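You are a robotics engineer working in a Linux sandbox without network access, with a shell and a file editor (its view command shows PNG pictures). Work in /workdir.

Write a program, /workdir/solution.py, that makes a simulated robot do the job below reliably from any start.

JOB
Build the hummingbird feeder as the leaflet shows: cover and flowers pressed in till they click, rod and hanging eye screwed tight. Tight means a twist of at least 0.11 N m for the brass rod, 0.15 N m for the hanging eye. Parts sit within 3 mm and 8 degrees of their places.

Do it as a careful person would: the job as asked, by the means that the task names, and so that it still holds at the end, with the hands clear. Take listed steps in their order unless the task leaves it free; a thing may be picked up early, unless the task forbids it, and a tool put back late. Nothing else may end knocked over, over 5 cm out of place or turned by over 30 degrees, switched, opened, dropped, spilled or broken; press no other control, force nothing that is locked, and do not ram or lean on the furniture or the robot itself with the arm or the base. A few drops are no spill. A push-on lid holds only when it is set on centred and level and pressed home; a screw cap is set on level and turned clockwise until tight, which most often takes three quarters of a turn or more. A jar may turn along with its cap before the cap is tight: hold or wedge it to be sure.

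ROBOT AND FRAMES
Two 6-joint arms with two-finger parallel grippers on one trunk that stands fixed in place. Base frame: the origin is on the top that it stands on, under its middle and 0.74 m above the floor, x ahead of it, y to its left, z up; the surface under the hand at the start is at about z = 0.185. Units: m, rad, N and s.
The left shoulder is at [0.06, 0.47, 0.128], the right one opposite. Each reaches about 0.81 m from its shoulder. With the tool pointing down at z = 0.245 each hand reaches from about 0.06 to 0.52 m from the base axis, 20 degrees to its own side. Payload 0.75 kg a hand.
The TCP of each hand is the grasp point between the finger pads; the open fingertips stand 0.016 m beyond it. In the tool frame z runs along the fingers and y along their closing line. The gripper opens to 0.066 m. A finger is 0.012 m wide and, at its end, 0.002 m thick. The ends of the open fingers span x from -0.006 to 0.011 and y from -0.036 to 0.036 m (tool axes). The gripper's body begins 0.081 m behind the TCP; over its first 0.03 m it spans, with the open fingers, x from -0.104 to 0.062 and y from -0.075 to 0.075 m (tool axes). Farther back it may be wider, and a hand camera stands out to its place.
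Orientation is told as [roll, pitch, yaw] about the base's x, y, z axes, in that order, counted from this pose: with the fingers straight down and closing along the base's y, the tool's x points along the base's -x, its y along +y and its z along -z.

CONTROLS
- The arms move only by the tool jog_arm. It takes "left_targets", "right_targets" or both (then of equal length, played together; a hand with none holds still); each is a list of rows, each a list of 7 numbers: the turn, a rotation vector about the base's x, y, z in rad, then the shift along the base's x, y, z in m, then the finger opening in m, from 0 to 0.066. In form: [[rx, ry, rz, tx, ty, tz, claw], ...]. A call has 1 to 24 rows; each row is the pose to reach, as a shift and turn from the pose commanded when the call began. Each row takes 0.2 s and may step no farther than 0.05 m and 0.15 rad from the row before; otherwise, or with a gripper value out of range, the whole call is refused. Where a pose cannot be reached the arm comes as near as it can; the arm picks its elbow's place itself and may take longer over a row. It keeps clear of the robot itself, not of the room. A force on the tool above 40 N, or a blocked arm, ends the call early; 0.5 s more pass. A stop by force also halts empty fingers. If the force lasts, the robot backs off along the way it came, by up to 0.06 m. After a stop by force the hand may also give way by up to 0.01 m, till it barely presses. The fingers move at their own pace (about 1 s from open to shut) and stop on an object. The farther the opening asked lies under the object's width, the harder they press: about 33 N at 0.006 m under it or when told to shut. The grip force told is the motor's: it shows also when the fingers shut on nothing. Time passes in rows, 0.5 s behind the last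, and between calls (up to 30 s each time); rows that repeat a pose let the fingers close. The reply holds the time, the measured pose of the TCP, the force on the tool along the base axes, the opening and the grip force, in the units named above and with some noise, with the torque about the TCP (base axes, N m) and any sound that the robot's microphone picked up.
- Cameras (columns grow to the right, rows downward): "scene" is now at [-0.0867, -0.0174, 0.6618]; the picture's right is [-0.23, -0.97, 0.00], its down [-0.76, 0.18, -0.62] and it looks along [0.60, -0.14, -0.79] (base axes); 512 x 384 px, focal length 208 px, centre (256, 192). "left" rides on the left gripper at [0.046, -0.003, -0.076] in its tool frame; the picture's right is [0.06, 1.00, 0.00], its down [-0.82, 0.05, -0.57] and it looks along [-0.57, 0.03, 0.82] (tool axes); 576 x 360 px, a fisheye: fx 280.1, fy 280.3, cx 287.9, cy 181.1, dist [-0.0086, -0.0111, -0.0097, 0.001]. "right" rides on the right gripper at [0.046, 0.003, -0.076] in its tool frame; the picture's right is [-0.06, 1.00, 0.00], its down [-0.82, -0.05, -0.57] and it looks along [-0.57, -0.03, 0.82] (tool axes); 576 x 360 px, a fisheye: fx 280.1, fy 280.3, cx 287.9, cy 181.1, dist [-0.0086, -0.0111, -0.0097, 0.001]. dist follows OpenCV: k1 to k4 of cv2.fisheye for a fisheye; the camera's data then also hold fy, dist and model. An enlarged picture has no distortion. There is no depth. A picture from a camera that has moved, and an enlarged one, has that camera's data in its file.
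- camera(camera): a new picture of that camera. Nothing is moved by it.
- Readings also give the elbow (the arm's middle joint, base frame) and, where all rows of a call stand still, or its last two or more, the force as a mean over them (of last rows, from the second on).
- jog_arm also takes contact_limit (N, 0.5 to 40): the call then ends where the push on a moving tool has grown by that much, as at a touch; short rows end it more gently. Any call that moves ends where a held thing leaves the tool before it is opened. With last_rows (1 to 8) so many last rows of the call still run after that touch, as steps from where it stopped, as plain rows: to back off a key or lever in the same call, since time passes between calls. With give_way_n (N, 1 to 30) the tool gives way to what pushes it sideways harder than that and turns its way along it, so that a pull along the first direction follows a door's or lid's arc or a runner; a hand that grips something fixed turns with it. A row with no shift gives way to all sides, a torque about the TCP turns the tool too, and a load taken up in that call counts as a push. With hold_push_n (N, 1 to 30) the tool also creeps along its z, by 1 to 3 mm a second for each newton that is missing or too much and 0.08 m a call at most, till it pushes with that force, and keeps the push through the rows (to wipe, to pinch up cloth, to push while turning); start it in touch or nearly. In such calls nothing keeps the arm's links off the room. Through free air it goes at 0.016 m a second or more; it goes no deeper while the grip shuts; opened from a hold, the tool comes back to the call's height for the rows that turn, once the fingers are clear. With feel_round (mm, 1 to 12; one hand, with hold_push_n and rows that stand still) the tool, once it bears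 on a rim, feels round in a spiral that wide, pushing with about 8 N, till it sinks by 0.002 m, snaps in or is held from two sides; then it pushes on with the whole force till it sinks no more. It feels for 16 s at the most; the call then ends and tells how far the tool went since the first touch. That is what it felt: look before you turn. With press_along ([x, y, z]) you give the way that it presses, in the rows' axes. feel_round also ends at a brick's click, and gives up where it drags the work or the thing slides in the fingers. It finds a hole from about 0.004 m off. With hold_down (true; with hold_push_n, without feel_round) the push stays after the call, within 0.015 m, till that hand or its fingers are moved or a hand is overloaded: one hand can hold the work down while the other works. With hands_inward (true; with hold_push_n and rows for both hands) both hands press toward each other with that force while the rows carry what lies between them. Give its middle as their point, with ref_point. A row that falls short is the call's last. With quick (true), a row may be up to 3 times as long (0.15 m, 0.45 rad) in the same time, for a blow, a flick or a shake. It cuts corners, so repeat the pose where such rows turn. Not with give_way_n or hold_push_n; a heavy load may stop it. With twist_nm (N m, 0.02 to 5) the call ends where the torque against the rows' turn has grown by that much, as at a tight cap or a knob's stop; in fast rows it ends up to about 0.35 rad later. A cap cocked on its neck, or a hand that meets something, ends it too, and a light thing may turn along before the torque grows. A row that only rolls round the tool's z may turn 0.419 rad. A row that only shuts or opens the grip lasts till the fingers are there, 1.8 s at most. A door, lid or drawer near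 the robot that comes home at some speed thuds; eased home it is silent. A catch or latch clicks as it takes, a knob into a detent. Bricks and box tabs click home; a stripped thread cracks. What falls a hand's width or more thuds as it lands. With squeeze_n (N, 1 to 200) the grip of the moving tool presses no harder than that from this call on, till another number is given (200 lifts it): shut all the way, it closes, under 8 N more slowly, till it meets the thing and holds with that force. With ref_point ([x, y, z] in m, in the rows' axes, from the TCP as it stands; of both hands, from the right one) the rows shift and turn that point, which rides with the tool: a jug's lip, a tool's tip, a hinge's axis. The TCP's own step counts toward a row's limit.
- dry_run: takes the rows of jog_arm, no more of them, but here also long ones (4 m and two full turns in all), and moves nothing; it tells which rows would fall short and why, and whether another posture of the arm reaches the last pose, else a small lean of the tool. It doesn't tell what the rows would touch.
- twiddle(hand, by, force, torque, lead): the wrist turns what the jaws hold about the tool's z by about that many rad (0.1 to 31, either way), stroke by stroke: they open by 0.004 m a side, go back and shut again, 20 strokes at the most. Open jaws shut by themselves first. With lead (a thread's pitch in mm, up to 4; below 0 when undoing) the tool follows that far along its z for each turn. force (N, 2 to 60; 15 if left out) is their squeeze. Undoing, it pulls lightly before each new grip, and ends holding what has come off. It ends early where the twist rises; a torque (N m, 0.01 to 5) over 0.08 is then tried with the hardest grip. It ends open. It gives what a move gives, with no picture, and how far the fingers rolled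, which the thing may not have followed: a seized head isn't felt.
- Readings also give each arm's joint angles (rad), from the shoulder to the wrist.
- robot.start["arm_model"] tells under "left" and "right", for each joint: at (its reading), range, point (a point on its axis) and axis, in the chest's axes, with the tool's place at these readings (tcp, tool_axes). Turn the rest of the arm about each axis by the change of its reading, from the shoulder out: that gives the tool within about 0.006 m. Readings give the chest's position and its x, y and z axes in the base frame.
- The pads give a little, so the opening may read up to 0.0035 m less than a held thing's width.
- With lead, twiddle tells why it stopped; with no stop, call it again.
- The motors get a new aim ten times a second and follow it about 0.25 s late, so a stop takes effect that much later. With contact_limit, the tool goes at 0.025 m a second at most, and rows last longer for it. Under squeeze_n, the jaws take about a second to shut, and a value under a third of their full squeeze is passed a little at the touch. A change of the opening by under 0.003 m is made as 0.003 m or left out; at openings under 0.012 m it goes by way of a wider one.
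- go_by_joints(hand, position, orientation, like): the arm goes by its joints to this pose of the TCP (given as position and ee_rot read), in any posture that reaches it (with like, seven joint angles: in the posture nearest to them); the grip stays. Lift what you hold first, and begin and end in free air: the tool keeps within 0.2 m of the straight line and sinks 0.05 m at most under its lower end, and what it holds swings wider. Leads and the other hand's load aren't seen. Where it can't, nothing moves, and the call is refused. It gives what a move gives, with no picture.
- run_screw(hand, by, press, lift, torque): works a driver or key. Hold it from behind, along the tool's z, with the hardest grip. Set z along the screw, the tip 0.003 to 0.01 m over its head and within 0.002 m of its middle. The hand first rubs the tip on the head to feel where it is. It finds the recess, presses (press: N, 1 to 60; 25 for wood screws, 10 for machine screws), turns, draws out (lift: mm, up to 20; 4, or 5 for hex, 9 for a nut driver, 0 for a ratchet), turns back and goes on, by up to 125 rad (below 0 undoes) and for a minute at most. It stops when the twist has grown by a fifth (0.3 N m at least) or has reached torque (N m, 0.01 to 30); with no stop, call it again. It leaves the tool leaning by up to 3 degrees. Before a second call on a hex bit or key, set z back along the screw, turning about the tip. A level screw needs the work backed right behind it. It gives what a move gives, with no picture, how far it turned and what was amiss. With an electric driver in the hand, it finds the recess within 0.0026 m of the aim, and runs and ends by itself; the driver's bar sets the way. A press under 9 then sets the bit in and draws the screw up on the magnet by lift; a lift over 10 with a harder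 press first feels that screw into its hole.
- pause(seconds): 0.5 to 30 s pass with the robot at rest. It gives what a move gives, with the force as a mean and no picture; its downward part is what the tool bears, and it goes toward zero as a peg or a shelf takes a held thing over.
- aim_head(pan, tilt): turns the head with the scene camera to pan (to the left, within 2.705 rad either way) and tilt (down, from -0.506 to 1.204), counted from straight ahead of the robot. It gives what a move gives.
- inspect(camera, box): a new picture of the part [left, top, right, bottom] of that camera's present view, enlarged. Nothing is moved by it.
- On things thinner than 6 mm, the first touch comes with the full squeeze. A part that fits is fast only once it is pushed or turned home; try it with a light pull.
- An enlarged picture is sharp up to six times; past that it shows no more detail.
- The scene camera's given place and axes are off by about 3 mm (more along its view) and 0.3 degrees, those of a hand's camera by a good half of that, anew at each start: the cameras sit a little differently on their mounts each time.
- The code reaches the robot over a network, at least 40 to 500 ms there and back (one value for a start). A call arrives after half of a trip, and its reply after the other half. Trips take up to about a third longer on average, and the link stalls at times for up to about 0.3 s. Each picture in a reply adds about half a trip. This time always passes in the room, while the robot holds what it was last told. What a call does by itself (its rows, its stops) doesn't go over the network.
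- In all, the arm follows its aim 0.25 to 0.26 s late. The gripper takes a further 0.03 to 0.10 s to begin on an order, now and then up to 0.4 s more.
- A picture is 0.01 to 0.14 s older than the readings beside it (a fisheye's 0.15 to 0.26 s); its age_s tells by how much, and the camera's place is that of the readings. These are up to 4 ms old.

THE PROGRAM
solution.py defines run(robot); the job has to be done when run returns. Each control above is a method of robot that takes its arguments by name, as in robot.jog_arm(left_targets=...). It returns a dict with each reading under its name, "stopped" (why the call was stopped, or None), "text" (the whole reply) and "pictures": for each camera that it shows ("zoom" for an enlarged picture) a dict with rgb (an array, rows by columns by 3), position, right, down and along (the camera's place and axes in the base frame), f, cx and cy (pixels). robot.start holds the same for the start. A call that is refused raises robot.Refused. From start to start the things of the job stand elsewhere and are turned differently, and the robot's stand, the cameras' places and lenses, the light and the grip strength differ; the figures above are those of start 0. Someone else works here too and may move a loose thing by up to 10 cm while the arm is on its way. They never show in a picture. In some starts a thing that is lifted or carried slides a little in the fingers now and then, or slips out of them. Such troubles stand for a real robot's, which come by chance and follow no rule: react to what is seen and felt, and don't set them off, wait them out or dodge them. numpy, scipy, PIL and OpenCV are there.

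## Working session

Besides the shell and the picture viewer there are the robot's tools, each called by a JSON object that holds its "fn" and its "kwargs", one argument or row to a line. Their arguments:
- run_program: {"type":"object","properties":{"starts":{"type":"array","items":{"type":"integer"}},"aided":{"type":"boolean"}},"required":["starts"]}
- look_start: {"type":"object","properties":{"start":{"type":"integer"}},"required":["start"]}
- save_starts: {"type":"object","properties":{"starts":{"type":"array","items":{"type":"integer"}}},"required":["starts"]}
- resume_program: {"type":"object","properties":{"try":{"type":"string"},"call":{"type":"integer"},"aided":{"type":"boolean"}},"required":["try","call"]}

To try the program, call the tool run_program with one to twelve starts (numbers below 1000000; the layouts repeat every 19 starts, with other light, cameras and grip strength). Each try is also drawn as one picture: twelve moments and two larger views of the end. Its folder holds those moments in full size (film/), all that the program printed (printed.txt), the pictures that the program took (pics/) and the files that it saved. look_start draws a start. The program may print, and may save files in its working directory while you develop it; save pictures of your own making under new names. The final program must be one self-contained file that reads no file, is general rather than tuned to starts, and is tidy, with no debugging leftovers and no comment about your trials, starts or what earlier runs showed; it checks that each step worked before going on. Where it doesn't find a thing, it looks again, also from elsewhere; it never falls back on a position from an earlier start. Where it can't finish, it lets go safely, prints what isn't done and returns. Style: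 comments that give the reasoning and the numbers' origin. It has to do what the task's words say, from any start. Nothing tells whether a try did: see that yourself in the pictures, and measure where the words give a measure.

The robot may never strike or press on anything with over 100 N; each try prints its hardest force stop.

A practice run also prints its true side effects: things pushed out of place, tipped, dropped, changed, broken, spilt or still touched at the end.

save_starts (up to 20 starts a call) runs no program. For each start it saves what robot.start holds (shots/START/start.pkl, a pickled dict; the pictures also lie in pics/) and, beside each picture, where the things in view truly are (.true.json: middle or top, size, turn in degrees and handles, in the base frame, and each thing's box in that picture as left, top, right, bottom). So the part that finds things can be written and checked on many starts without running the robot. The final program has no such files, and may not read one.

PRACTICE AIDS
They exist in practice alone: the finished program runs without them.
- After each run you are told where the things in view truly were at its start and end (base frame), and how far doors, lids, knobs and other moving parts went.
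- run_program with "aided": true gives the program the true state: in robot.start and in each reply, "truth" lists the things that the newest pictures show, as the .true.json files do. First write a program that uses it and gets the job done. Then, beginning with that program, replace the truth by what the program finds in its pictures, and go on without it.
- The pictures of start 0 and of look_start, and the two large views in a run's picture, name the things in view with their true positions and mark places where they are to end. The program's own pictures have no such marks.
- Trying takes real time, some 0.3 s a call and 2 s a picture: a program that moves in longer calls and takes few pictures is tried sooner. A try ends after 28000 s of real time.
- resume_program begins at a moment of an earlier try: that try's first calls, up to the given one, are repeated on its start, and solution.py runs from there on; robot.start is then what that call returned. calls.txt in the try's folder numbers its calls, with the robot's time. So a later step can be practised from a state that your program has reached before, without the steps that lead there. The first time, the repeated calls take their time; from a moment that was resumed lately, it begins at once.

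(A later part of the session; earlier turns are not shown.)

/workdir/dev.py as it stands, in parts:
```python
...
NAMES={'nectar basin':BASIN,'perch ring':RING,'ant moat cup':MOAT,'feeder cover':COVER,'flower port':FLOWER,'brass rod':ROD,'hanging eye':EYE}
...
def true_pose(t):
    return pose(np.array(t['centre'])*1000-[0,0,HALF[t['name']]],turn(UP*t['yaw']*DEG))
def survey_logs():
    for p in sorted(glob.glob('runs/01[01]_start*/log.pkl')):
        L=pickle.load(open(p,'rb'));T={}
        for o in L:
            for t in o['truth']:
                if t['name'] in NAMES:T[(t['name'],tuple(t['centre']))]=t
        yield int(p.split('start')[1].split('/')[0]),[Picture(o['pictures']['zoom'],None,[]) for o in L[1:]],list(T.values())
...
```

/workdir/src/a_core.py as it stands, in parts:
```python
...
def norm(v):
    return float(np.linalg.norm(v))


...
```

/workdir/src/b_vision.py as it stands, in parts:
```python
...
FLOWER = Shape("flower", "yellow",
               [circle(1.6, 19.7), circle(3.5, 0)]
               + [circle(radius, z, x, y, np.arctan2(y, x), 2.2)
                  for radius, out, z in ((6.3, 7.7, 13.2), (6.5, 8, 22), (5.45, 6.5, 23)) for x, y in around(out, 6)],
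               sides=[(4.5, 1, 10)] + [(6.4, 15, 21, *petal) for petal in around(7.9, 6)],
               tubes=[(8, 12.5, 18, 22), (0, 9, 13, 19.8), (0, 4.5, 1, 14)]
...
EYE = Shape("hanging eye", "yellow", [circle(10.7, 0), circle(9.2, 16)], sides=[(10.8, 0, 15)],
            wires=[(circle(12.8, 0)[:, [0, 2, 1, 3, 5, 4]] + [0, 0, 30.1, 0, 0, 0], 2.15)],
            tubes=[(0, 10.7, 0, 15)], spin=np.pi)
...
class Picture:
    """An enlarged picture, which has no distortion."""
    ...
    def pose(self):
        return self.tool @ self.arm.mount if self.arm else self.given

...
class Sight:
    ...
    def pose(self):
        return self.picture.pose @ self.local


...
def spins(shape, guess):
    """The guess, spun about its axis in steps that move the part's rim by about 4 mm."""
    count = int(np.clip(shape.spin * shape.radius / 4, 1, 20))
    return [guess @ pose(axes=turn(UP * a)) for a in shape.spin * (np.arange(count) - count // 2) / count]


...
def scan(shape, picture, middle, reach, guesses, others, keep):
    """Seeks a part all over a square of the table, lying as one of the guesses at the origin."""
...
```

```bash
cd /workdir; cat src/e_job.py; cat src/debug.py src/full.py build.py
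```

```text
# ----------------------------------------------------------------------------------------------
# The job, in the leaflet's order.
# ----------------------------------------------------------------------------------------------

# Where the parts' feet end up: ring and cover in the basin's frame, the others in the cover's.
SEATS = {RING: (0, 0, 6.7), COVER: (0, 0, 28), ROD: (0, 0, 30), MOAT: (0, 0, 99.7), EYE: (0, 0, 125.7)}
FLOWER_SEATS = [(x, y, 4.5) for x, y in PORTS]
# How far above its seat a part first meets what it goes onto or into.
MEETS = {RING: 30, COVER: 25, FLOWER: 9.5, ROD: 7, MOAT: 33.3, EYE: 7.3}
PITCH = 1.0
# Twice what counts as tight, near enough, and well under what the grip can pass on.
TWISTS = {ROD: 0.22, EYE: 0.27}


class Job(Bench):
    def __init__(self, robot):
        super().__init__(robot)
        self.basin, self.ring, self.cover = self.parts[:3]
        self.workplace = None
        self.done = 0

    def steps(self):
        rod, eye = self.part(ROD), self.part(EYE)
        return [("find the parts", self.find_parts), ("calibrate the arms", self.calibrate),
                ("draw the basin near", self.draw_basin_near), ("put on the perch ring", self.put_ring),
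                ("press on the cover", self.press_cover),
                *(("press in a flower", lambda seat=seat: self.press_flower(seat)) for seat in FLOWER_SEATS),
                ("bring the feeder under a hand", self.move_feeder),
                ("set the rod on", lambda: self.start_thread(rod)), ("screw the rod tight", lambda: self.screw(rod)),
                ("put on the moat cup", self.put_moat),
                ("set the eye on", lambda: self.start_thread(eye)), ("screw the eye tight", lambda: self.screw(eye))]

    def work(self):
        for name, step in self.steps()[self.done:]:
            for tries_left in range(3, -1, -1):
                try:
                    step()
                    break
                except Trouble as trouble:
                    if not tries_left:
                        raise
                    print(f"Trying again to {name}: {trouble}.")
                    self.recover()
            self.done += 1

    # ---- Getting ready ----

    def find_parts(self):
        for arm in self.arms:
            # Straight up first: a hand may begin low over a side table.
            arm.jump(shifted(arm.tool, UP * max(10, 290 - arm.tool[2, 3])))
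            self.park(arm)
        self.find_middle()
        self.survey(list(self.parts))
        self.near_edge = min(part.place[0] for part in self.parts) - 120

    def calibrate(self):
        for part in (self.cover, self.ring):
            arm = self.arm_for(part)
            self.view(arm, part)
            self.look(arm, part, 5)

    def draw_basin_near(self):
        """Both arms work on the basin. Between ring and cover the table is free and in good reach."""
        spot = (self.ring.place + self.cover.place) / 2 - (25, 0, 0)
        spot[1:] = np.clip(spot[1], *self.basin.place[1] + np.array([-25, 25])), 0
        if max(arm.distance_to(self.basin.place) for arm in self.arms) > max(arm.distance_to(spot) for arm in self.arms) + 25 > 550:
            self.set_aside(self.basin, spot[:2], 0)

    def move_feeder(self):
        """Screwing takes an upright hand, which reaches less far. The ring has left room there."""
        self.set_aside(self.cover, self.workplace, TRAY, self.arm_for(self.part(ROD)))

    # ---- Carrying ----

    def arm_for(self, part):
        return min(self.arms, key=lambda arm: (arm.held is not part, arm.distance_to(part.place)))

    def take(self, part, seat, rise, target=None, arm=None):
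        """Picks a part up so that it can be put on the seat, which is a function of nothing."""
        arm = arm or self.arm_for(part)
        if arm.held is not part:
            self.park(self.arms[arm is self.arms[0]])
            self.view(arm, part)
            self.grasp(arm, part, self.plan_hold(arm, part, seat(), rise, [target]))
            self.lift(arm)
        return arm

    def set_aside(self, part, place, rise, arm=None):
        def seat():
            return pose((*place, (arm.source if arm.held else part.pose)[2, 3] + rise))

        arm = arm or self.arm_for(part)
        self.take(part, seat, 30, arm=arm)
        self.put_down(arm, spun(seat(), self.placing(arm, seat(), inverse(arm.grip), 30, [])[1] or 0))
        self.back_off(arm)
        self.look(arm, part, 8)

    def put_down(self, arm, place):
        self.travel(arm, shifted(place, UP * 25) @ inverse(arm.grip), 120)
        self.check_grip(arm)
        # Heights are some mm off from one posture to another; 4 mm too deep is only about 5 N.
        arm.move(shifted(place, -UP * 4) @ inverse(arm.grip), 30)
        self.release(arm)

    def back_off(self, arm, by=40):
        arm.move(arm.within_reach(shifted(arm.tool, UP * by)), 60)

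    def bring(self, arm, target, seat, blind=None):
        """Takes the held part to just over its seat. Gives the tool's pose for heights above that."""
        part, meets = arm.held, MEETS[arm.held.shape]
        hover = meets + 18
        spin = self.placing(arm, target.pose @ pose(seat), inverse(arm.grip), hover, [])[1]
        if spin is None:
            raise Trouble(f"the {arm.side} hand can't reach the {part.shape.name}'s seat")

        def goal(height):
            return shifted(spun(target.pose @ pose(seat), spin), UP * height) @ inverse(arm.grip)

        for _ in range(3):
            self.travel(arm, goal(hover)) if norm(difference(arm.tool, goal(hover))[0]) > 25 else None
            arm.settle(goal(hover), 2, 3, 2)
            before = goal(hover)
            middle = (carry(arm.tool @ arm.grip, part.shape.middle) + carry(target.pose, seat)) / 2
            picture = self.zoom(arm, middle, 1.1 * part.shape.size)
            self.check_grip(arm, picture)
            if blind:
                blind()
            else:
                target.pose = upright(self.measure(target, picture, 20, (15, 4, 0.02)).pose)
            # After a large correction, look again from the right place.
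            if norm(difference(before, goal(hover))[0]) < 5:
                break
        arm.move(goal(meets + 4), 25)
        arm.settle(goal(meets + 4))
        return goal

    def lower(self, arm, goal, height):
        """Lowers the held part, and sees that nothing holds it up."""
        for _ in range(2):
            arm.move(goal(height), 20)
            if arm.tool[2, 3] < goal(height)[2, 3] + 2.5:
                return
        raise Trouble(f"the {arm.held.shape.name} doesn't go down")

    def check_seat(self, arm, part, target, seat):
        """Measures a part and what it sits on in one picture."""
        picture = self.zoom(arm, part.middle, 1.1 * part.shape.size)
        part.pose = self.measure(part, picture, 6, (4, 4, 0.03)).pose
        base = self.measure(target, picture, 6, (4, 4, 0.01)).pose
        local = inverse(base) @ part.pose
        if norm(local[:3, 3] - seat) > 3 or lean_of(local) > 5 * DEG:
            raise Trouble(f"the {part.shape.name} isn't on its seat")
        target.pose = upright(base)

    # ---- Assembling ----

    def put_loosely(self, part, target):
        seat = SEATS[part.shape]
        arm = self.take(part, lambda: target.pose @ pose(seat), MEETS[part.shape] + 18, target)
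        goal = self.bring(arm, target, seat)
        for height in (MEETS[part.shape] - 6, 12, 0):
            self.lower(arm, goal, height)
        self.release(arm)
        self.back_off(arm, 30)
        self.check_seat(arm, part, target, seat)
        part.ride(target, seat, part.shape is MOAT)
        return arm

    def put_ring(self):
        arm = self.put_loosely(self.ring, self.basin)
        self.workplace = arm.source[:2, 3]

    def put_moat(self):
        self.put_loosely(self.part(MOAT), self.cover)

    def click_in(self, arm, goal):
        part, arm.clicked = arm.held, False
        self.lower(arm, goal, 1)
        arm.press(32)
        arm.relax()
        if not arm.clicked:
            raise Trouble(f"the {part.shape.name} didn't click")
        self.release(arm)
        self.back_off(arm, 30)

    def press_cover(self):
        """The cover hides the basin from the hand that holds it. So that hand measures the basin
        first, and the head sees that the ring round it has stayed since."""
        arm, seat = self.arm_for(self.cover), SEATS[COVER]
        if arm.held:
            self.put_down(arm, arm.source)
        self.park(self.arms[arm is self.arms[0]])
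        self.view(arm, self.basin)
        self.look(arm, self.basin, 5)

        def ring_by_head():
            return self.measure(self.ring, self.zoom(None, self.ring.middle, 130), 20, (15, 2, 0.01)).pose[:2, 3]

        def check_basin():
            if norm(ring_by_head() - before) > 2:
                raise Trouble("the basin has been moved")

        before = ring_by_head()
        self.take(self.cover, lambda: self.basin.pose @ pose(seat), 45, self.basin)
        goal = self.bring(arm, self.basin, seat, check_basin)
        self.lower(arm, goal, 15)
        self.click_in(arm, goal)
        for part in (self.ring, self.basin):
            part.ride(self.cover, (0, 0, SEATS.get(part.shape, (0, 0, 0))[2] - seat[2]))

    def press_flower(self, seat):
        loose = [part for part in self.parts if part.shape is FLOWER and not part.base]
        flower = min(loose, key=lambda part: (self.arm_for(part).held is not part, lean_of(part.pose).__round__(1), part.place[1]))
        arm = self.take(flower, lambda: self.cover.pose @ pose(seat), 28, self.cover)
        self.click_in(arm, self.bring(arm, self.cover, seat))
        flower.ride(self.cover, seat, fast=True)

    def bear_down(self, arm, force):
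        """The reading holds the joints' friction too, which fades over some seconds of pressing."""
        for _ in range(4):
            if arm.force[2] > force - 3:
                break
            arm.send([arm.command + arm.bearing(min(force - arm.force[2], 12))], 1)

    def start_thread(self, part):
        seat = SEATS[part.shape]
        arm = self.take(part, lambda: self.cover.pose @ pose(seat), 28, self.cover, self.arm_for(self.cover))
        goal = self.bring(arm, self.cover, seat)
        self.lower(arm, goal, MEETS[part.shape] - 1.5)
        self.bear_down(arm, 14)
        self.release(arm)
        part.ride(self.cover, seat + UP * (MEETS[part.shape] - 0.5))

    def screw(self, part):
        """Turns a nut with the wrist, stroke by stroke, bearing down so that the feeder stays put."""
        arm, seat = self.arm_for(self.cover), np.array(SEATS[part.shape])
        height = HOLDS[part.shape][1] + 16
        # The eye's ring must pass between the fingers, so it is gripped anew each half turn.
        end, stroke = (1.6, np.pi) if part.shape is EYE else (2.7, 5.4)
        for count in range(26):
            if count:
                arm.roll(end - stroke)
            tool = pose(carry(part.pose, UP * height), tool_axes(arm.heading_to(part.place), 0))
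            if part.shape is EYE:
                angle = (arm.heading_to(part.place) - np.arctan2(*part.pose[1::-1, 0]) + 2.8) % np.pi - 2.8
            else:
                angle = end - stroke
            tool = spun(tool, angle)
            if not count:
                self.travel(arm, shifted(tool, UP * 12)) if norm(difference(arm.tool, tool)[0]) > 25 else None
                arm.follow(arm.swing(arm.tool, tool, 40))
            picture = self.zoom(arm, part.place, 60)
            self.cover.pose = upright(self.measure(self.cover, picture, 8, (5, 3, 0.01)).pose)
            arm.settle(pose(carry(part.pose, UP * height), tool[:3, :3]))
            arm.set_fingers(0)
            if abs(arm.width - HOLDS[part.shape][0]) > 4.5:
                raise Trouble(f"the fingers didn't shut on the {part.shape.name}")
            tight, before = 0, arm.joints[5]
            while tight < 2 and arm.joints[5] < end + 0.2 * tight - 0.1:
                self.bear_down(arm, 18)
                start = arm.joints[5]
                arm.roll(end + 0.2 * tight, 0.1, PITCH, twist_nm=TWISTS[part.shape])
                tight = (tight if arm.joints[5] - start < 0.35 else 0) + 1 if arm.reply["stopped"] else 0
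            turned_by = arm.joints[5] - before
            part.local = shifted(spun(part.local, -turned_by), -UP * min(PITCH * turned_by / (2 * np.pi), part.local[2, 3] - seat[2]))
            arm.set_fingers(46)
            arm.relax()
            if tight == 2:
                if part.local[2, 3] - seat[2] > 2.5:
                    raise Trouble(f"the {part.shape.name} binds before it is down")
                return part.ride(self.cover, seat, fast=part.shape is ROD)
        raise Trouble(f"the {part.shape.name} doesn't get tight")

    # ---- Troubles ----

    def recover(self):
        raise

    def finish(self):
        for arm in self.arms:
            self.park(arm)


def run(robot):
    job = Job(robot)
    job.work()
    job.finish()


import pickle, os, sys, time, base64
np.set_printoptions(linewidth=200, suppress=True, precision=1)
NAMES = {'nectar basin': BASIN, 'perch ring': RING, 'ant moat cup': MOAT, 'feeder cover': COVER, 'flower port': FLOWER, 'brass rod': ROD, 'hanging eye': EYE}
HALF = {'nectar basin': 32.5, 'perch ring': 15, 'ant moat cup': 13, 'feeder cover': 15, 'flower port': 11.5, 'brass rod': 51.5, 'hanging eye': 24}
SHAPES = {s.name: s for s in NAMES.values()}
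Shape.__reduce__ = lambda self: (shape_named, (self.name,))
def shape_named(name): return SHAPES[name]


class Spy:
    def __init__(self, robot):
        self.r, self.start, self.Refused, self.n, self.truth, self.log = robot, robot.start, robot.Refused, 0, [], []
    def __getattr__(self, name):
        def call(**k):
            self.n += 1
            r = getattr(self.r, name)(**k)
            if 'truth' in r: self.truth = r['truth']
            self.log.append((self.n, name, k, {a: b for a, b in r.items() if a not in ('pictures',)}))
            extra = [l for l in r['text'].split('\n') if not l.startswith(('t:', 'left_', 'right_', 'chest', 'head pan', 'left joints', 'right joints', 'taken'))]
            if (extra and not r['pictures']) or r['stopped']: print(f'   [{self.n}] {name}', r['stopped'], extra)
            return r
        return call
    def tell(self, *names):
        for t in self.truth:
            if t['name'] in NAMES and (not names or NAMES[t['name']] in names):
                print('   true', t['name'], (np.array(t['centre']) * 1000 - [0, 0, HALF[t['name']]]), 'yaw', t.get('yaw'), 'tilt', t.get('tilt'))


SPY = None
def draw(sight, tag=''):
    pic = sight.picture; im = pic.rgb[..., ::-1].copy()
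    p, u, n = pic.outline(sight.shape, sight.local, pic.screens); ok = pic.holds(u); u, n = u[ok], n[ok]
    if len(u):
        for a, b in zip(u, pic.edge_offsets(u, n, 2)): cv2.circle(im, tuple((a * 16).astype(int)), 18, (0, 255, 0) if abs(b) < 1 else (255, 0, 0), -1, cv2.LINE_AA, 4)
    im = np.ascontiguousarray(im[::-1, ::-1] if pic.arm else im)
    cv2.putText(im, f'{SPY.n} {sight.match:.2f} {sight.shown:.2f}', (5, 25), 0, 0.8, (255, 255, 255), 2)
    cv2.imwrite(f'fit_{SPY.n:03d}_{sight.shape.name.split()[-1]}{tag}.jpg', im)

_locate = locate
def locate(shape, picture, guess, reach, doubt, *a, **k):
    s = _locate(shape, picture, guess, reach, doubt, *a, **k)
    if SPY and sys._getframe(1).f_code.co_name != 'scan':
        draw(s); sh, v = difference(guess, s.pose)
        print(f' [{SPY.n}] {sys._getframe(1).f_code.co_name} {shape.name} by {picture.arm.side if picture.arm else "head"} m{s.match:.2f} s{s.shown:.2f} at', s.pose[:3, 3], 'moved', sh, np.degrees(v))
        SPY.log.append((SPY.n, 'sight', shape.name, dict(jpg=cv2.imencode('.png', picture.rgb)[1], focal=picture.focal, centre=picture.centre, given=picture.given, camera=picture.pose, guess=guess, pose=s.pose, reach=reach, doubt=doubt, side=picture.arm and picture.arm.side, screens=[(b.faces, m) for b, m in picture.screens], others=[(o.name, p) for o, p in (a[0] if a else ())], match=s.match)))
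    return s


def flat(o, seen):
    """State without classes, for a later resume."""
    if isinstance(o, Shape): return ('shape', o.name)
    if isinstance(o, Spy): return ('robot',)
    if isinstance(o, (Part, Arm, Bench)):
        if id(o) in seen: return ('ref', id(o))
        seen.add(id(o))
        return ('obj', id(o), type(o).__name__, {k: flat(v, seen) for k, v in vars(o).items()})
    if isinstance(o, (list, tuple)): return ('list', [flat(v, seen) for v in o])
    if isinstance(o, dict) and any(isinstance(k, (Part, Shape)) for k in o): return ('dict', [(flat(k, seen), flat(v, seen)) for k, v in o.items()])
    return ('raw', o)
def unflat(f, made):
    if f[0] == 'shape': return SHAPES[f[1]]
    if f[0] == 'robot': return SPY
    if f[0] == 'ref': return made[f[1]]
    if f[0] == 'obj':
        o = made[f[1]] = object.__new__(globals()[f[2]])
        if f[2] == 'Part': o.base = None
        for k, v in f[3].items(): setattr(o, k, unflat(v, made))
        return o
    if f[0] == 'list': return [unflat(v, made) for v in f[1]]
    if f[0] == 'dict': return {unflat(k, made): unflat(v, made) for k, v in f[1]}
    return f[1]
def small(start):
    return {'pictures': {k: {a: (np.zeros(np.shape(b), np.uint8) if a == 'rgb' else b) for a, b in v.items()} for k, v in start['pictures'].items()}}
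def checkpoint(job, tag):
    import zlib
    head = job.head; job.head = small({'pictures': {'s': head}})['pictures']['s']
    open(f'state_{tag}.bin', 'wb').write(zlib.compress(pickle.dumps((SPY.n, small(SPY.start), flat(job, set())))))
    job.head = head
    print(f'== {tag} at call {SPY.n}')
def restore(robot):
    import zlib
    global SPY
    SPY = Spy(robot)
    if not STATE: return None
    SPY.n, SPY.start, f = pickle.loads(zlib.decompress(base64.b64decode(STATE)))
    return unflat(f, {})
def run(robot):
    try:
        test(restore(robot))
    finally:
        pickle.dump(SPY.log, open('log.pkl', 'wb'))
def tr(shape):
    for t in SPY.truth:
        if NAMES.get(t['name']) is shape: return ' '.join('%.0f' % v for v in np.array(t['centre']) * 1000 - [0, 0, HALF[t['name']]]) + ' y%s t%s' % (t.get('yaw'), t.get('tilt'))
def state(a, tag='', *shapes):
    print('  ', SPY.n, tag, a.tool[:3, 3], np.degrees(a.tool[:2, 2]), 'F', a.force.round(), 'Tz', round(a.torque[2], 2), 'roll %.3f' % a.joints[5], 'w', round(a.width, 1), *('| %s' % tr(s) for s in shapes))

_steps = Job.steps
def steps(self):
    def wrap(i, name, step):
        def go():
            print('##', i, name, 'call', SPY.n, 't', max(a.reply['t'] for a in self.arms))
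            step()
            self.done += 1; checkpoint(self, str(i)); self.done -= 1
        return name, go
    return [wrap(i, *s) for i, s in enumerate(_steps(self))]
Job.steps = steps
def traced(cls, name):
    f = getattr(cls, name)
    def g(self, *a, **k):
        r = f(self, *a, **k)
        arm = self if cls is Arm else next(x for x in a if isinstance(x, Arm))
        sh = [arm.held.shape] if arm.held and arm.held.shape is not FLOWER else [ROD, EYE] if name == 'roll' else []
        if name != 'roll' or k: state(arm, name + ' ' + arm.side[0] + ' tilt%.0f' % np.degrees(np.arccos(-arm.tool[2, 2])), *sh, *([] if name == 'grasp' else [COVER if tr(COVER) and name == 'roll' else BASIN]))
        return r
    setattr(cls, name, g)
for c, n in ((Job, 'grasp'), (Job, 'bring'), (Job, 'lower'), (Arm, 'press'), (Arm, 'roll')): traced(c, n)
def test(job):
    job = job or Job(SPY)
    try:
        job.work()
        job.finish()
        print('ALL DONE')
    finally:
        SPY.tell()
"""build.py [extra src names...] [state=path]"""
import sys,glob,base64
args=[a for a in sys.argv[1:] if '=' not in a];st=[a[6:] for a in sys.argv[1:] if a.startswith('state=')]
parts=sorted(glob.glob('src/[a-h]_*.py'))+['src/'+a+'.py' for a in args]
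t=''.join(open(p).read() for p in parts)
if 'debug' in args: t+='\nSTATE=%r\n'%(base64.b64encode(open(st[0],'rb').read()) if st else None)
open('solution.py','w').write(t);compile(t,'solution.py','exec')
```

```bash
cd /workdir; cat dev.py sh.py; ls runs/026_start19 runs/026_start19/pics; cat runs/026_start19/printed.txt | tail -30; cat e3.py | head -60
```

```text
import pickle,cv2,numpy as np,glob,time,solution as s
from solution import *
np.set_printoptions(linewidth=200,suppress=True,precision=2)
NAMES={'nectar basin':BASIN,'perch ring':RING,'ant moat cup':MOAT,'feeder cover':COVER,'flower port':FLOWER,'brass rod':ROD,'hanging eye':EYE}
HALF={'nectar basin':32.5,'perch ring':15,'ant moat cup':13,'feeder cover':15,'flower port':11.5,'brass rod':51.5,'hanging eye':24}
def true_pose(t):
    return pose(np.array(t['centre'])*1000-[0,0,HALF[t['name']]],turn(UP*t['yaw']*DEG))
def survey_logs():
    for p in sorted(glob.glob('runs/01[01]_start*/log.pkl')):
        L=pickle.load(open(p,'rb'));T={}
        for o in L:
            for t in o['truth']:
                if t['name'] in NAMES:T[(t['name'],tuple(t['centre']))]=t
        yield int(p.split('start')[1].split('/')[0]),[Picture(o['pictures']['zoom'],None,[]) for o in L[1:]],list(T.values())
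def draw(sights,size=480):
    pic=sights[0].picture;im=cv2.resize(pic.rgb[...,::-1],(size,size),interpolation=cv2.INTER_CUBIC);k=size/pic.rgb.shape[0]
    for si in sights:
        p,u,n=pic.outline(si.shape,si.local,pic.screens)
        ok=pic.holds(u);u,n=u[ok],n[ok]
        if not len(u): continue
        o=pic.edge_offsets(u,n,2)
        for a,b in zip(u,o): cv2.circle(im,tuple((((a+.5)*k-.5)*16).astype(int)),14,(0,255,0) if abs(b)<1 else (255,0,0),-1,cv2.LINE_AA,4)
    return np.ascontiguousarray(im[::-1,::-1] if pic.arm else im)
def sheet(ims,n,name='tmp/a.png'):
    ims=list(ims)+[0*ims[0]]*(-len(ims)%n)
    cv2.imwrite(name,np.vstack([np.hstack(ims[i:i+n]) for i in range(0,len(ims),n)]))
def pic_of(d):
    p=object.__new__(Picture);p.rgb=cv2.imdecode(d['jpg'],1);p.arm=None;p.focal=d['focal'];p.centre=d['centre'];p.given=d['camera'];p.fields={}
    p.smooth=cv2.GaussianBlur(p.rgb.astype(np.float32),(0,0),0.8);p.screens=[]
    for f,m in d['screens']:
        b=object.__new__(Block);b.faces=f;p.screens.append((b,m))
    return p
SHAPES={x.name:x for x in NAMES.values()}
def sights(run):
    for f in sorted(glob.glob(f'runs/{run}*/log.pkl')):
        for e in pickle.load(open(f,'rb')):
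            if e[1]=='sight': e[3]['run']=f.split('/')[1];yield e[0],SHAPES[e[2]],e[3]
def vote(S,rs,zs):
    V=np.zeros((len(zs),len(rs)));a=np.arange(48)*2*np.pi/48
    for si in S:
        p=si.picture;R,Z,A=np.meshgrid(rs,zs,a);X=np.stack([R*np.cos(A),R*np.sin(A),Z],-1).reshape(-1,3);T=np.stack([-np.sin(A),np.cos(A),0*A],-1).reshape(-1,3)
        u=p.pixels(carry(si.local,X));t=unit(p.pixels(carry(si.local,X+.05*T))-u);n=np.c_[-t[:,1],t[:,0]]
        g=lambda o:cv2.remap(p.smooth,(u+o*n).astype('f').reshape(-1,48*len(rs),2),None,cv2.INTER_LINEAR,borderMode=cv2.BORDER_REPLICATE).reshape(-1,3)
        m=np.linalg.norm(g(.5)-g(-.5),axis=1);V+=(m/(m+6)).reshape(len(zs),len(rs),48).mean(2)
    return V/len(S)
def peaks(V,rs,zs,n=8):
    V=V.astype('f');k=np.argwhere(V>=cv2.dilate(V,np.ones((5,5))));k=sorted(k,key=lambda i:-V[tuple(i)])[:n]
    return ' '.join('(r%.1f z%.1f %.2f)'%(rs[j],zs[i],V[i,j]) for i,j in k)
"""sh.py run pattern... : contact sheet of fit pictures"""
import sys,glob,cv2,numpy as np
run=glob.glob(f'runs/{sys.argv[1]}*')[0];size=int(sys.argv[2]);fs=[]
for p in sys.argv[3:] or ['']:
    fs+=sorted(glob.glob(f'{run}/fit_{p}*.jpg')) or sorted(glob.glob(f'{run}/pics/{p}*.png')) or sorted(glob.glob(f'{run}/film/{p}*'))
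ims=[cv2.imread(f) for f in fs];ims=[cv2.copyMakeBorder(i,0,max(0,i.shape[1]-i.shape[0]),0,0,0) for i in ims];ims=[cv2.resize(i,(size,size),interpolation=cv2.INTER_AREA) for i in ims]
n=min(len(ims),1800//size);ims+=[0*ims[0]]*(-len(ims)%n)
cv2.imwrite('tmp/a.png',np.vstack([np.hstack(ims[i:i+n]) for i in range(0,len(ims),n)]))
runs/026_start19:
calls.txt
film
film.png
log.pkl
pics
printed.txt
solution.py

runs/026_start19/pics:
000_left.json
000_left.png
000_right.json
000_right.png
000_scene.json
000_scene.png
007_scene.json
007_scene.png
009_scene.json
009_scene.png
010_zoom.json
010_zoom.png
011_zoom.json
011_zoom.png
012_zoom.json
012_zoom.png
   true flower port [591.  144.    7.5] yaw 90.0 tilt 0
   true flower port [624.  245.    5.5] yaw -80.0 tilt 0
   true brass rod [ 589.  -336.     5.5] yaw 91.0 tilt 0
   true hanging eye [ 590. -396.    5.] yaw 91.0 tilt 0
Traceback (most recent call last):
  File "solution.py", line 1346, in run
    test(restore(robot))
    ~~~~^^^^^^^^^^^^^^^^
  File "solution.py", line 1378, in test
    job.work()
    ~~~~~~~~^^
  File "solution.py", line 1010, in work
    self.recover()
    ~~~~~~~~~~~~^^
  File "solution.py", line 1004, in work
    step()
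    ~~~~^^
  File "solution.py", line 1360, in go
    step()
    ~~~~^^
  File "solution.py", line 1021, in find_parts
    self.survey(list(self.parts))
    ~~~~~~~~~~~^^^^^^^^^^^^^^^^^^
  File "solution.py", line 860, in survey
    raise Trouble("can't find the " + ", ".join(part.shape.name for part in missing))
<run_path>.Trouble: can't find the flower
from dev import *
import sys
for n,P,T in survey_logs():
    if len(sys.argv)>1 and str(n) not in sys.argv: continue
    out=[];t0=time.time();A={0:[],1:[],2:[]}
    for name,sh in NAMES.items():
        i={'nectar basin':1,'feeder cover':2,'flower port':2}.get(name,0)
        S=scan(sh,P[i],np.array([500 if n!=4 else 100,270*(i-1)]),250,pose((0,0,4)),keep=5 if sh is FLOWER else 3)
        G=[true_pose(t)[:3,3] for t in T if t['name']==name]
        r=''
        for x in S:
            e=min(norm((x.pose[:3,3]-g)[:2]) for g in G)
            r+=' %.2f'%x.match+('[%.0f]'%e if e<12 else '')
            if e<12:A[i].append(x)
        out.append(name.split()[-1][:4]+r)
    print(n,' | '.join(out),'%.0fs'%(time.time()-t0))
```

```bash
cd /workdir; python3 sh.py 026 576 010 011 012; cat runs/026_start19/printed.txt | head -30
```

```text
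## 0 find the parts call 0 t 0.0
Trying again to find the parts: can't find the flower.
   true nectar basin [460.  -89.    0.5] yaw -67.0 tilt 0
   true perch ring [ 421. -327.    5.] yaw 91.0 tilt 0
   true ant moat cup [ 585. -264.    5.] yaw 91.0 tilt 0
   true feeder cover [431. 142.   5.] yaw 90.0 tilt 0
   true flower port [591.   84.    7.5] yaw 90.0 tilt 0
   true flower port [591.  144.    7.5] yaw 90.0 tilt 0
   true flower port [624.  245.    5.5] yaw -80.0 tilt 0
   true brass rod [ 589.  -336.     5.5] yaw 91.0 tilt 0
   true hanging eye [ 590. -396.    5.] yaw 91.0 tilt 0
Traceback (most recent call last):
  File "solution.py", line 1346, in run
    test(restore(robot))
    ~~~~^^^^^^^^^^^^^^^^
  File "solution.py", line 1378, in test
    job.work()
    ~~~~~~~~^^
  File "solution.py", line 1010, in work
    self.recover()
    ~~~~~~~~~~~~^^
  File "solution.py", line 1004, in work
    step()
    ~~~~^^
  File "solution.py", line 1360, in go
    step()
```

View /workdir/tmp/a.png

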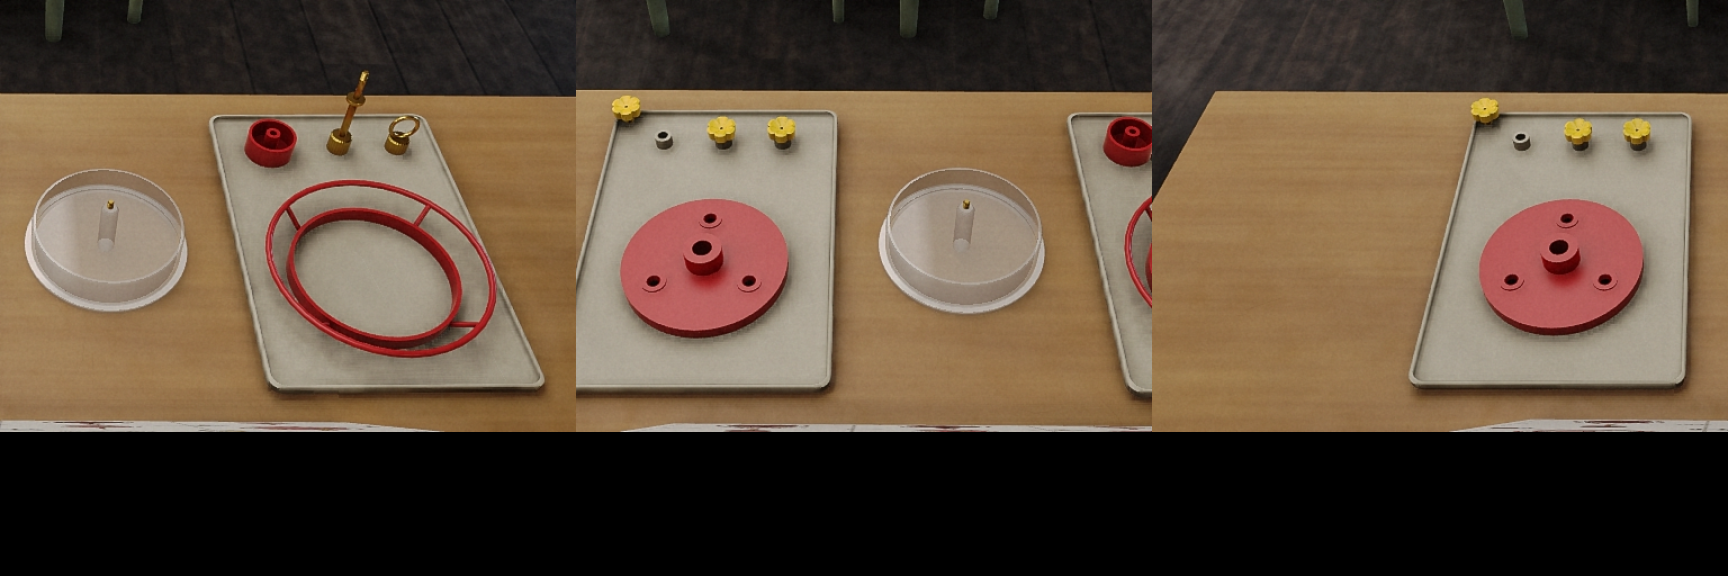

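```bash
cd /workdir; cat runs/026_start19/pics/011_zoom.json; cat runs/026_start19/calls.txt | cut -c1-250; cat > f1.py <<'E'
from dev import *
import json
from PIL import Image
def load(p):
    d=json.load(open(p+'.json'));d['rgb']=np.array(Image.open(p+'.png').convert('RGB'));return d
P=[Picture(load(f'runs/026_start19/pics/0{i}_zoom'),None,[]) for i in (10,11,12)]
print(P[0].rgb.shape)
for i in (1,2):
    S=scan(FLOWER,P[i],np.array([500,270*(i-1),0]),250,spins(FLOWER,pose((0,0,4)))[::99],[],4)
    print([(s.pose[:3,3].round(),round(s.match,2),round(s.shown,2)) for s in S])
E
python3 f1.py
```

```text
{"position": [-0.0815, 0.0001, 0.6663], "right": [0.0011, -1.0, 0.0], "down": [-0.7483, -0.0008, -0.6634], "along": [0.6634, 0.0007, -0.7483], "f": 819.8, "cx": 256.0, "cy": 180.0, "age_s": 0.022}1 1.0 s go_by_joints
2 4.6 s jog_arm
3 5.4 s go_by_joints
4 7.6 s jog_arm
5 8.8 s aim_head
6 8.8 s camera
7 10.0 s aim_head
8 10.0 s camera
9 10.1 s inspect
10 10.2 s inspect
11 10.3 s inspect
(384, 512, 3)
[(array([619., 245.,   4.]), np.float64(0.69), 0.99), (array([594.,  84.,   5.]), np.float64(0.42), 1.0), (array([591., 144.,   5.]), np.float64(0.35), 1.01), (array([301.,  39.,   4.]), np.float64(0.19), 1.0)]
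[(array([619., 245.,   4.]), np.float64(0.66), 0.99), (array([589., 144.,   4.]), np.float64(0.47), 1.0), (array([594.,  84.,   5.]), np.float64(0.46), 1.0), (array([300.,  39.,   4.]), np.float64(0.23), 1.0)]
```

```bash
cd /workdir; cat > f2.py <<'E'
from dev import *
import sys
from multiprocessing import Pool
LOGS=list(survey_logs())
def one(k):
    n,P,T=LOGS[k]
    out=[];t0=time.time()
    for name,sh in NAMES.items():
        i={'nectar basin':1,'feeder cover':2,'flower port':2}.get(name,0)
        S=scan(sh,P[i],np.array([500 if n!=4 else 100,270*(i-1)]),250,spins(sh,pose((0,0,4)))[::2 if sh is EYE else 99],[],keep=5 if sh is FLOWER else 3)
        G=[true_pose(t)[:3,3] for t in T if t['name']==name]
        r=''
        for x in S:
            e=min(norm((x.pose[:3,3]-g)[:2]) for g in G)
            r+=' %.2f'%x.match+('[%.0f]'%e if e<15 else '')
        out.append(name.split()[-1][:4]+r)
    return f'{n} f{P[0].focal:.0f} '+' | '.join(out)+' %.0fs'%(time.time()-t0)
with Pool(2) as p:
    for l in p.imap(one,range(len(LOGS))): print(l)
E
OMP_NUM_THREADS=1 python3 f2.py
```

```text
0 f727 basi 0.92[3] 0.89[3] 0.33 | ring 0.86[4] 0.24[9] 0.21 | cup 0.85[11] 0.22 0.20 | cove 0.79[3] 0.20 0.18 | port 0.64[9] 0.58[11] 0.57[12] 0.31 0.28 | rod 0.69[12] 0.32 0.24 | eye 0.82[11] 0.51 0.21 11s
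1 f728 basi 0.97[6] 0.37 0.29 | ring 0.90[3] 0.22 0.19 | cup 0.89[4] 0.27 0.20 | cove 0.81[6] 0.17 0.14 | port 0.64[6] 0.61[7] 0.51[8] 0.29 0.18 | rod 0.77[3] 0.14 0.12 | eye 0.83[3] 0.53 0.52 11s
2 f730 basi 0.89[5] 0.38 0.31 | ring 0.90[5] 0.67[6] 0.23 | cup 0.89[6] 0.21 0.19 | cove 0.88[6] 0.17 0.14 | port 0.68[8] 0.58[10] 0.48[8] 0.23 0.15 | rod 0.80[6] 0.28 0.20 | eye 0.80[6] 0.55 0.51 9s
3 f729 basi 0.94[2] 0.29 0.26 | ring 0.92[7] 0.22 0.21 | cup 0.89[6] 0.26 0.20 | cove 0.85[3] 0.16 0.15 | port 0.66[7] 0.47[3] 0.42[6] 0.33 0.29 | rod 0.69[6] 0.46 0.34 | eye 0.85[5] 0.56 0.23 10s
4 f549 basi 0.94[2] 0.40 0.35 | ring 0.95[3] 0.24 0.22 | cup 0.90[3] 0.16 0.14 | cove 0.84[2] 0.17 0.15 | port 0.67[3] 0.63[2] 0.63[2] 0.26 0.19 | rod 0.75[3] 0.24 0.17 | eye 0.63[4] 0.54 0.35 11s
5 f731 basi 0.96[6] 0.37 0.34 | ring 0.88[8] 0.22 0.22 | cup 0.86[8] 0.26 0.18 | cove 0.82[6] 0.13 0.11 | port 0.69[7] 0.63[5] 0.62[7] 0.35 0.23 | rod 0.70[8] 0.22 0.20 | eye 0.85[8] 0.50 0.34 12s
6 f727 basi 0.95[4] 0.41 0.34 | ring 0.92[3] 0.52[1] 0.42[10] | cup 0.90[6] 0.29 0.19 | cove 0.84[2] 0.14 0.14 | port 0.70[1] 0.62[3] 0.39[6] 0.26 0.16 | rod 0.72[6] 0.20 0.12 | eye 0.82[7] 0.55 0.54 10s
7 f726 basi 0.95[4] 0.40 0.27 | ring 0.90[5] 0.23 0.19 | cup 0.86[9] 0.27 0.19 | cove 0.86[5] 0.16 0.11 | port 0.67[10] 0.61[12] 0.59[12] 0.23 0.18 | rod 0.77[8] 0.34 0.15 | eye 0.74[9] 0.57 0.52 10s
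8 f731 basi 0.92[8] 0.44 0.36 | ring 0.90[6] 0.20 0.17 | cup 0.88[3] 0.23 0.21 | cove 0.84[6] 0.16 0.15 | port 0.59[11] 0.57[1] 0.50[2] 0.36 0.19 | rod 0.77[4] 0.33 0.14 | eye 0.82[4] 0.49 0.29 10s
10 f731 basi 0.96[5] 0.41 0.32 | ring 0.91[8] 0.72[4] 0.22 | cup 0.88[5] 0.28 0.19 | cove 0.85[6] 0.18 0.13 | port 0.58[4] 0.50[6] 0.36[6] 0.30 0.15 | rod 0.76[6] 0.24 0.21 | eye 0.81[3] 0.51 0.37 11s
12 f728 basi 0.95[1] 0.37 0.31 | ring 0.87[3] 0.43[5] 0.37[8] | cup 0.84[2] 0.28 0.19 | cove 0.81[1] 0.15 0.14 | port 0.70[2] 0.68[2] 0.58[1] 0.25 0.12 | rod 0.70[2] 0.25 0.19 | eye 0.79[3] 0.53 0.46 12s
14 f727 basi 0.95[8] 0.34 0.33 | ring 0.92[11] 0.92[11] 0.18 | cup 0.89 0.27[9] 0.24 | cove 0.86[9] 0.14 0.12 | port 0.70[10] 0.60[13] 0.59[13] 0.33[13] 0.24 | rod 0.76 0.43 0.23 | eye 0.84 0.54 0.35 11s
15 f728 basi 0.91[1] 0.36 0.32 | ring 0.85[4] 0.22 0.16 | cup 0.88[6] 0.27 0.21 | cove 0.80[4] 0.14 0.12 | port 0.64[2] 0.40[11] 0.38[13] 0.34 0.29 | rod 0.72[6] 0.21 0.08 | eye 0.79[5] 0.58 0.46 11s
9 f731 basi 0.94[7] 0.94[7] 0.33 | ring 0.92[3] 0.31[14] 0.21 | cup 0.90[4] 0.18 0.17 | cove 0.81[5] 0.15 0.14 | port 0.64[5] 0.61[5] 0.23 0.21 0.21 | rod 0.78[3] 0.23 0.21 | eye 0.79[5] 0.44 0.43 11s
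```

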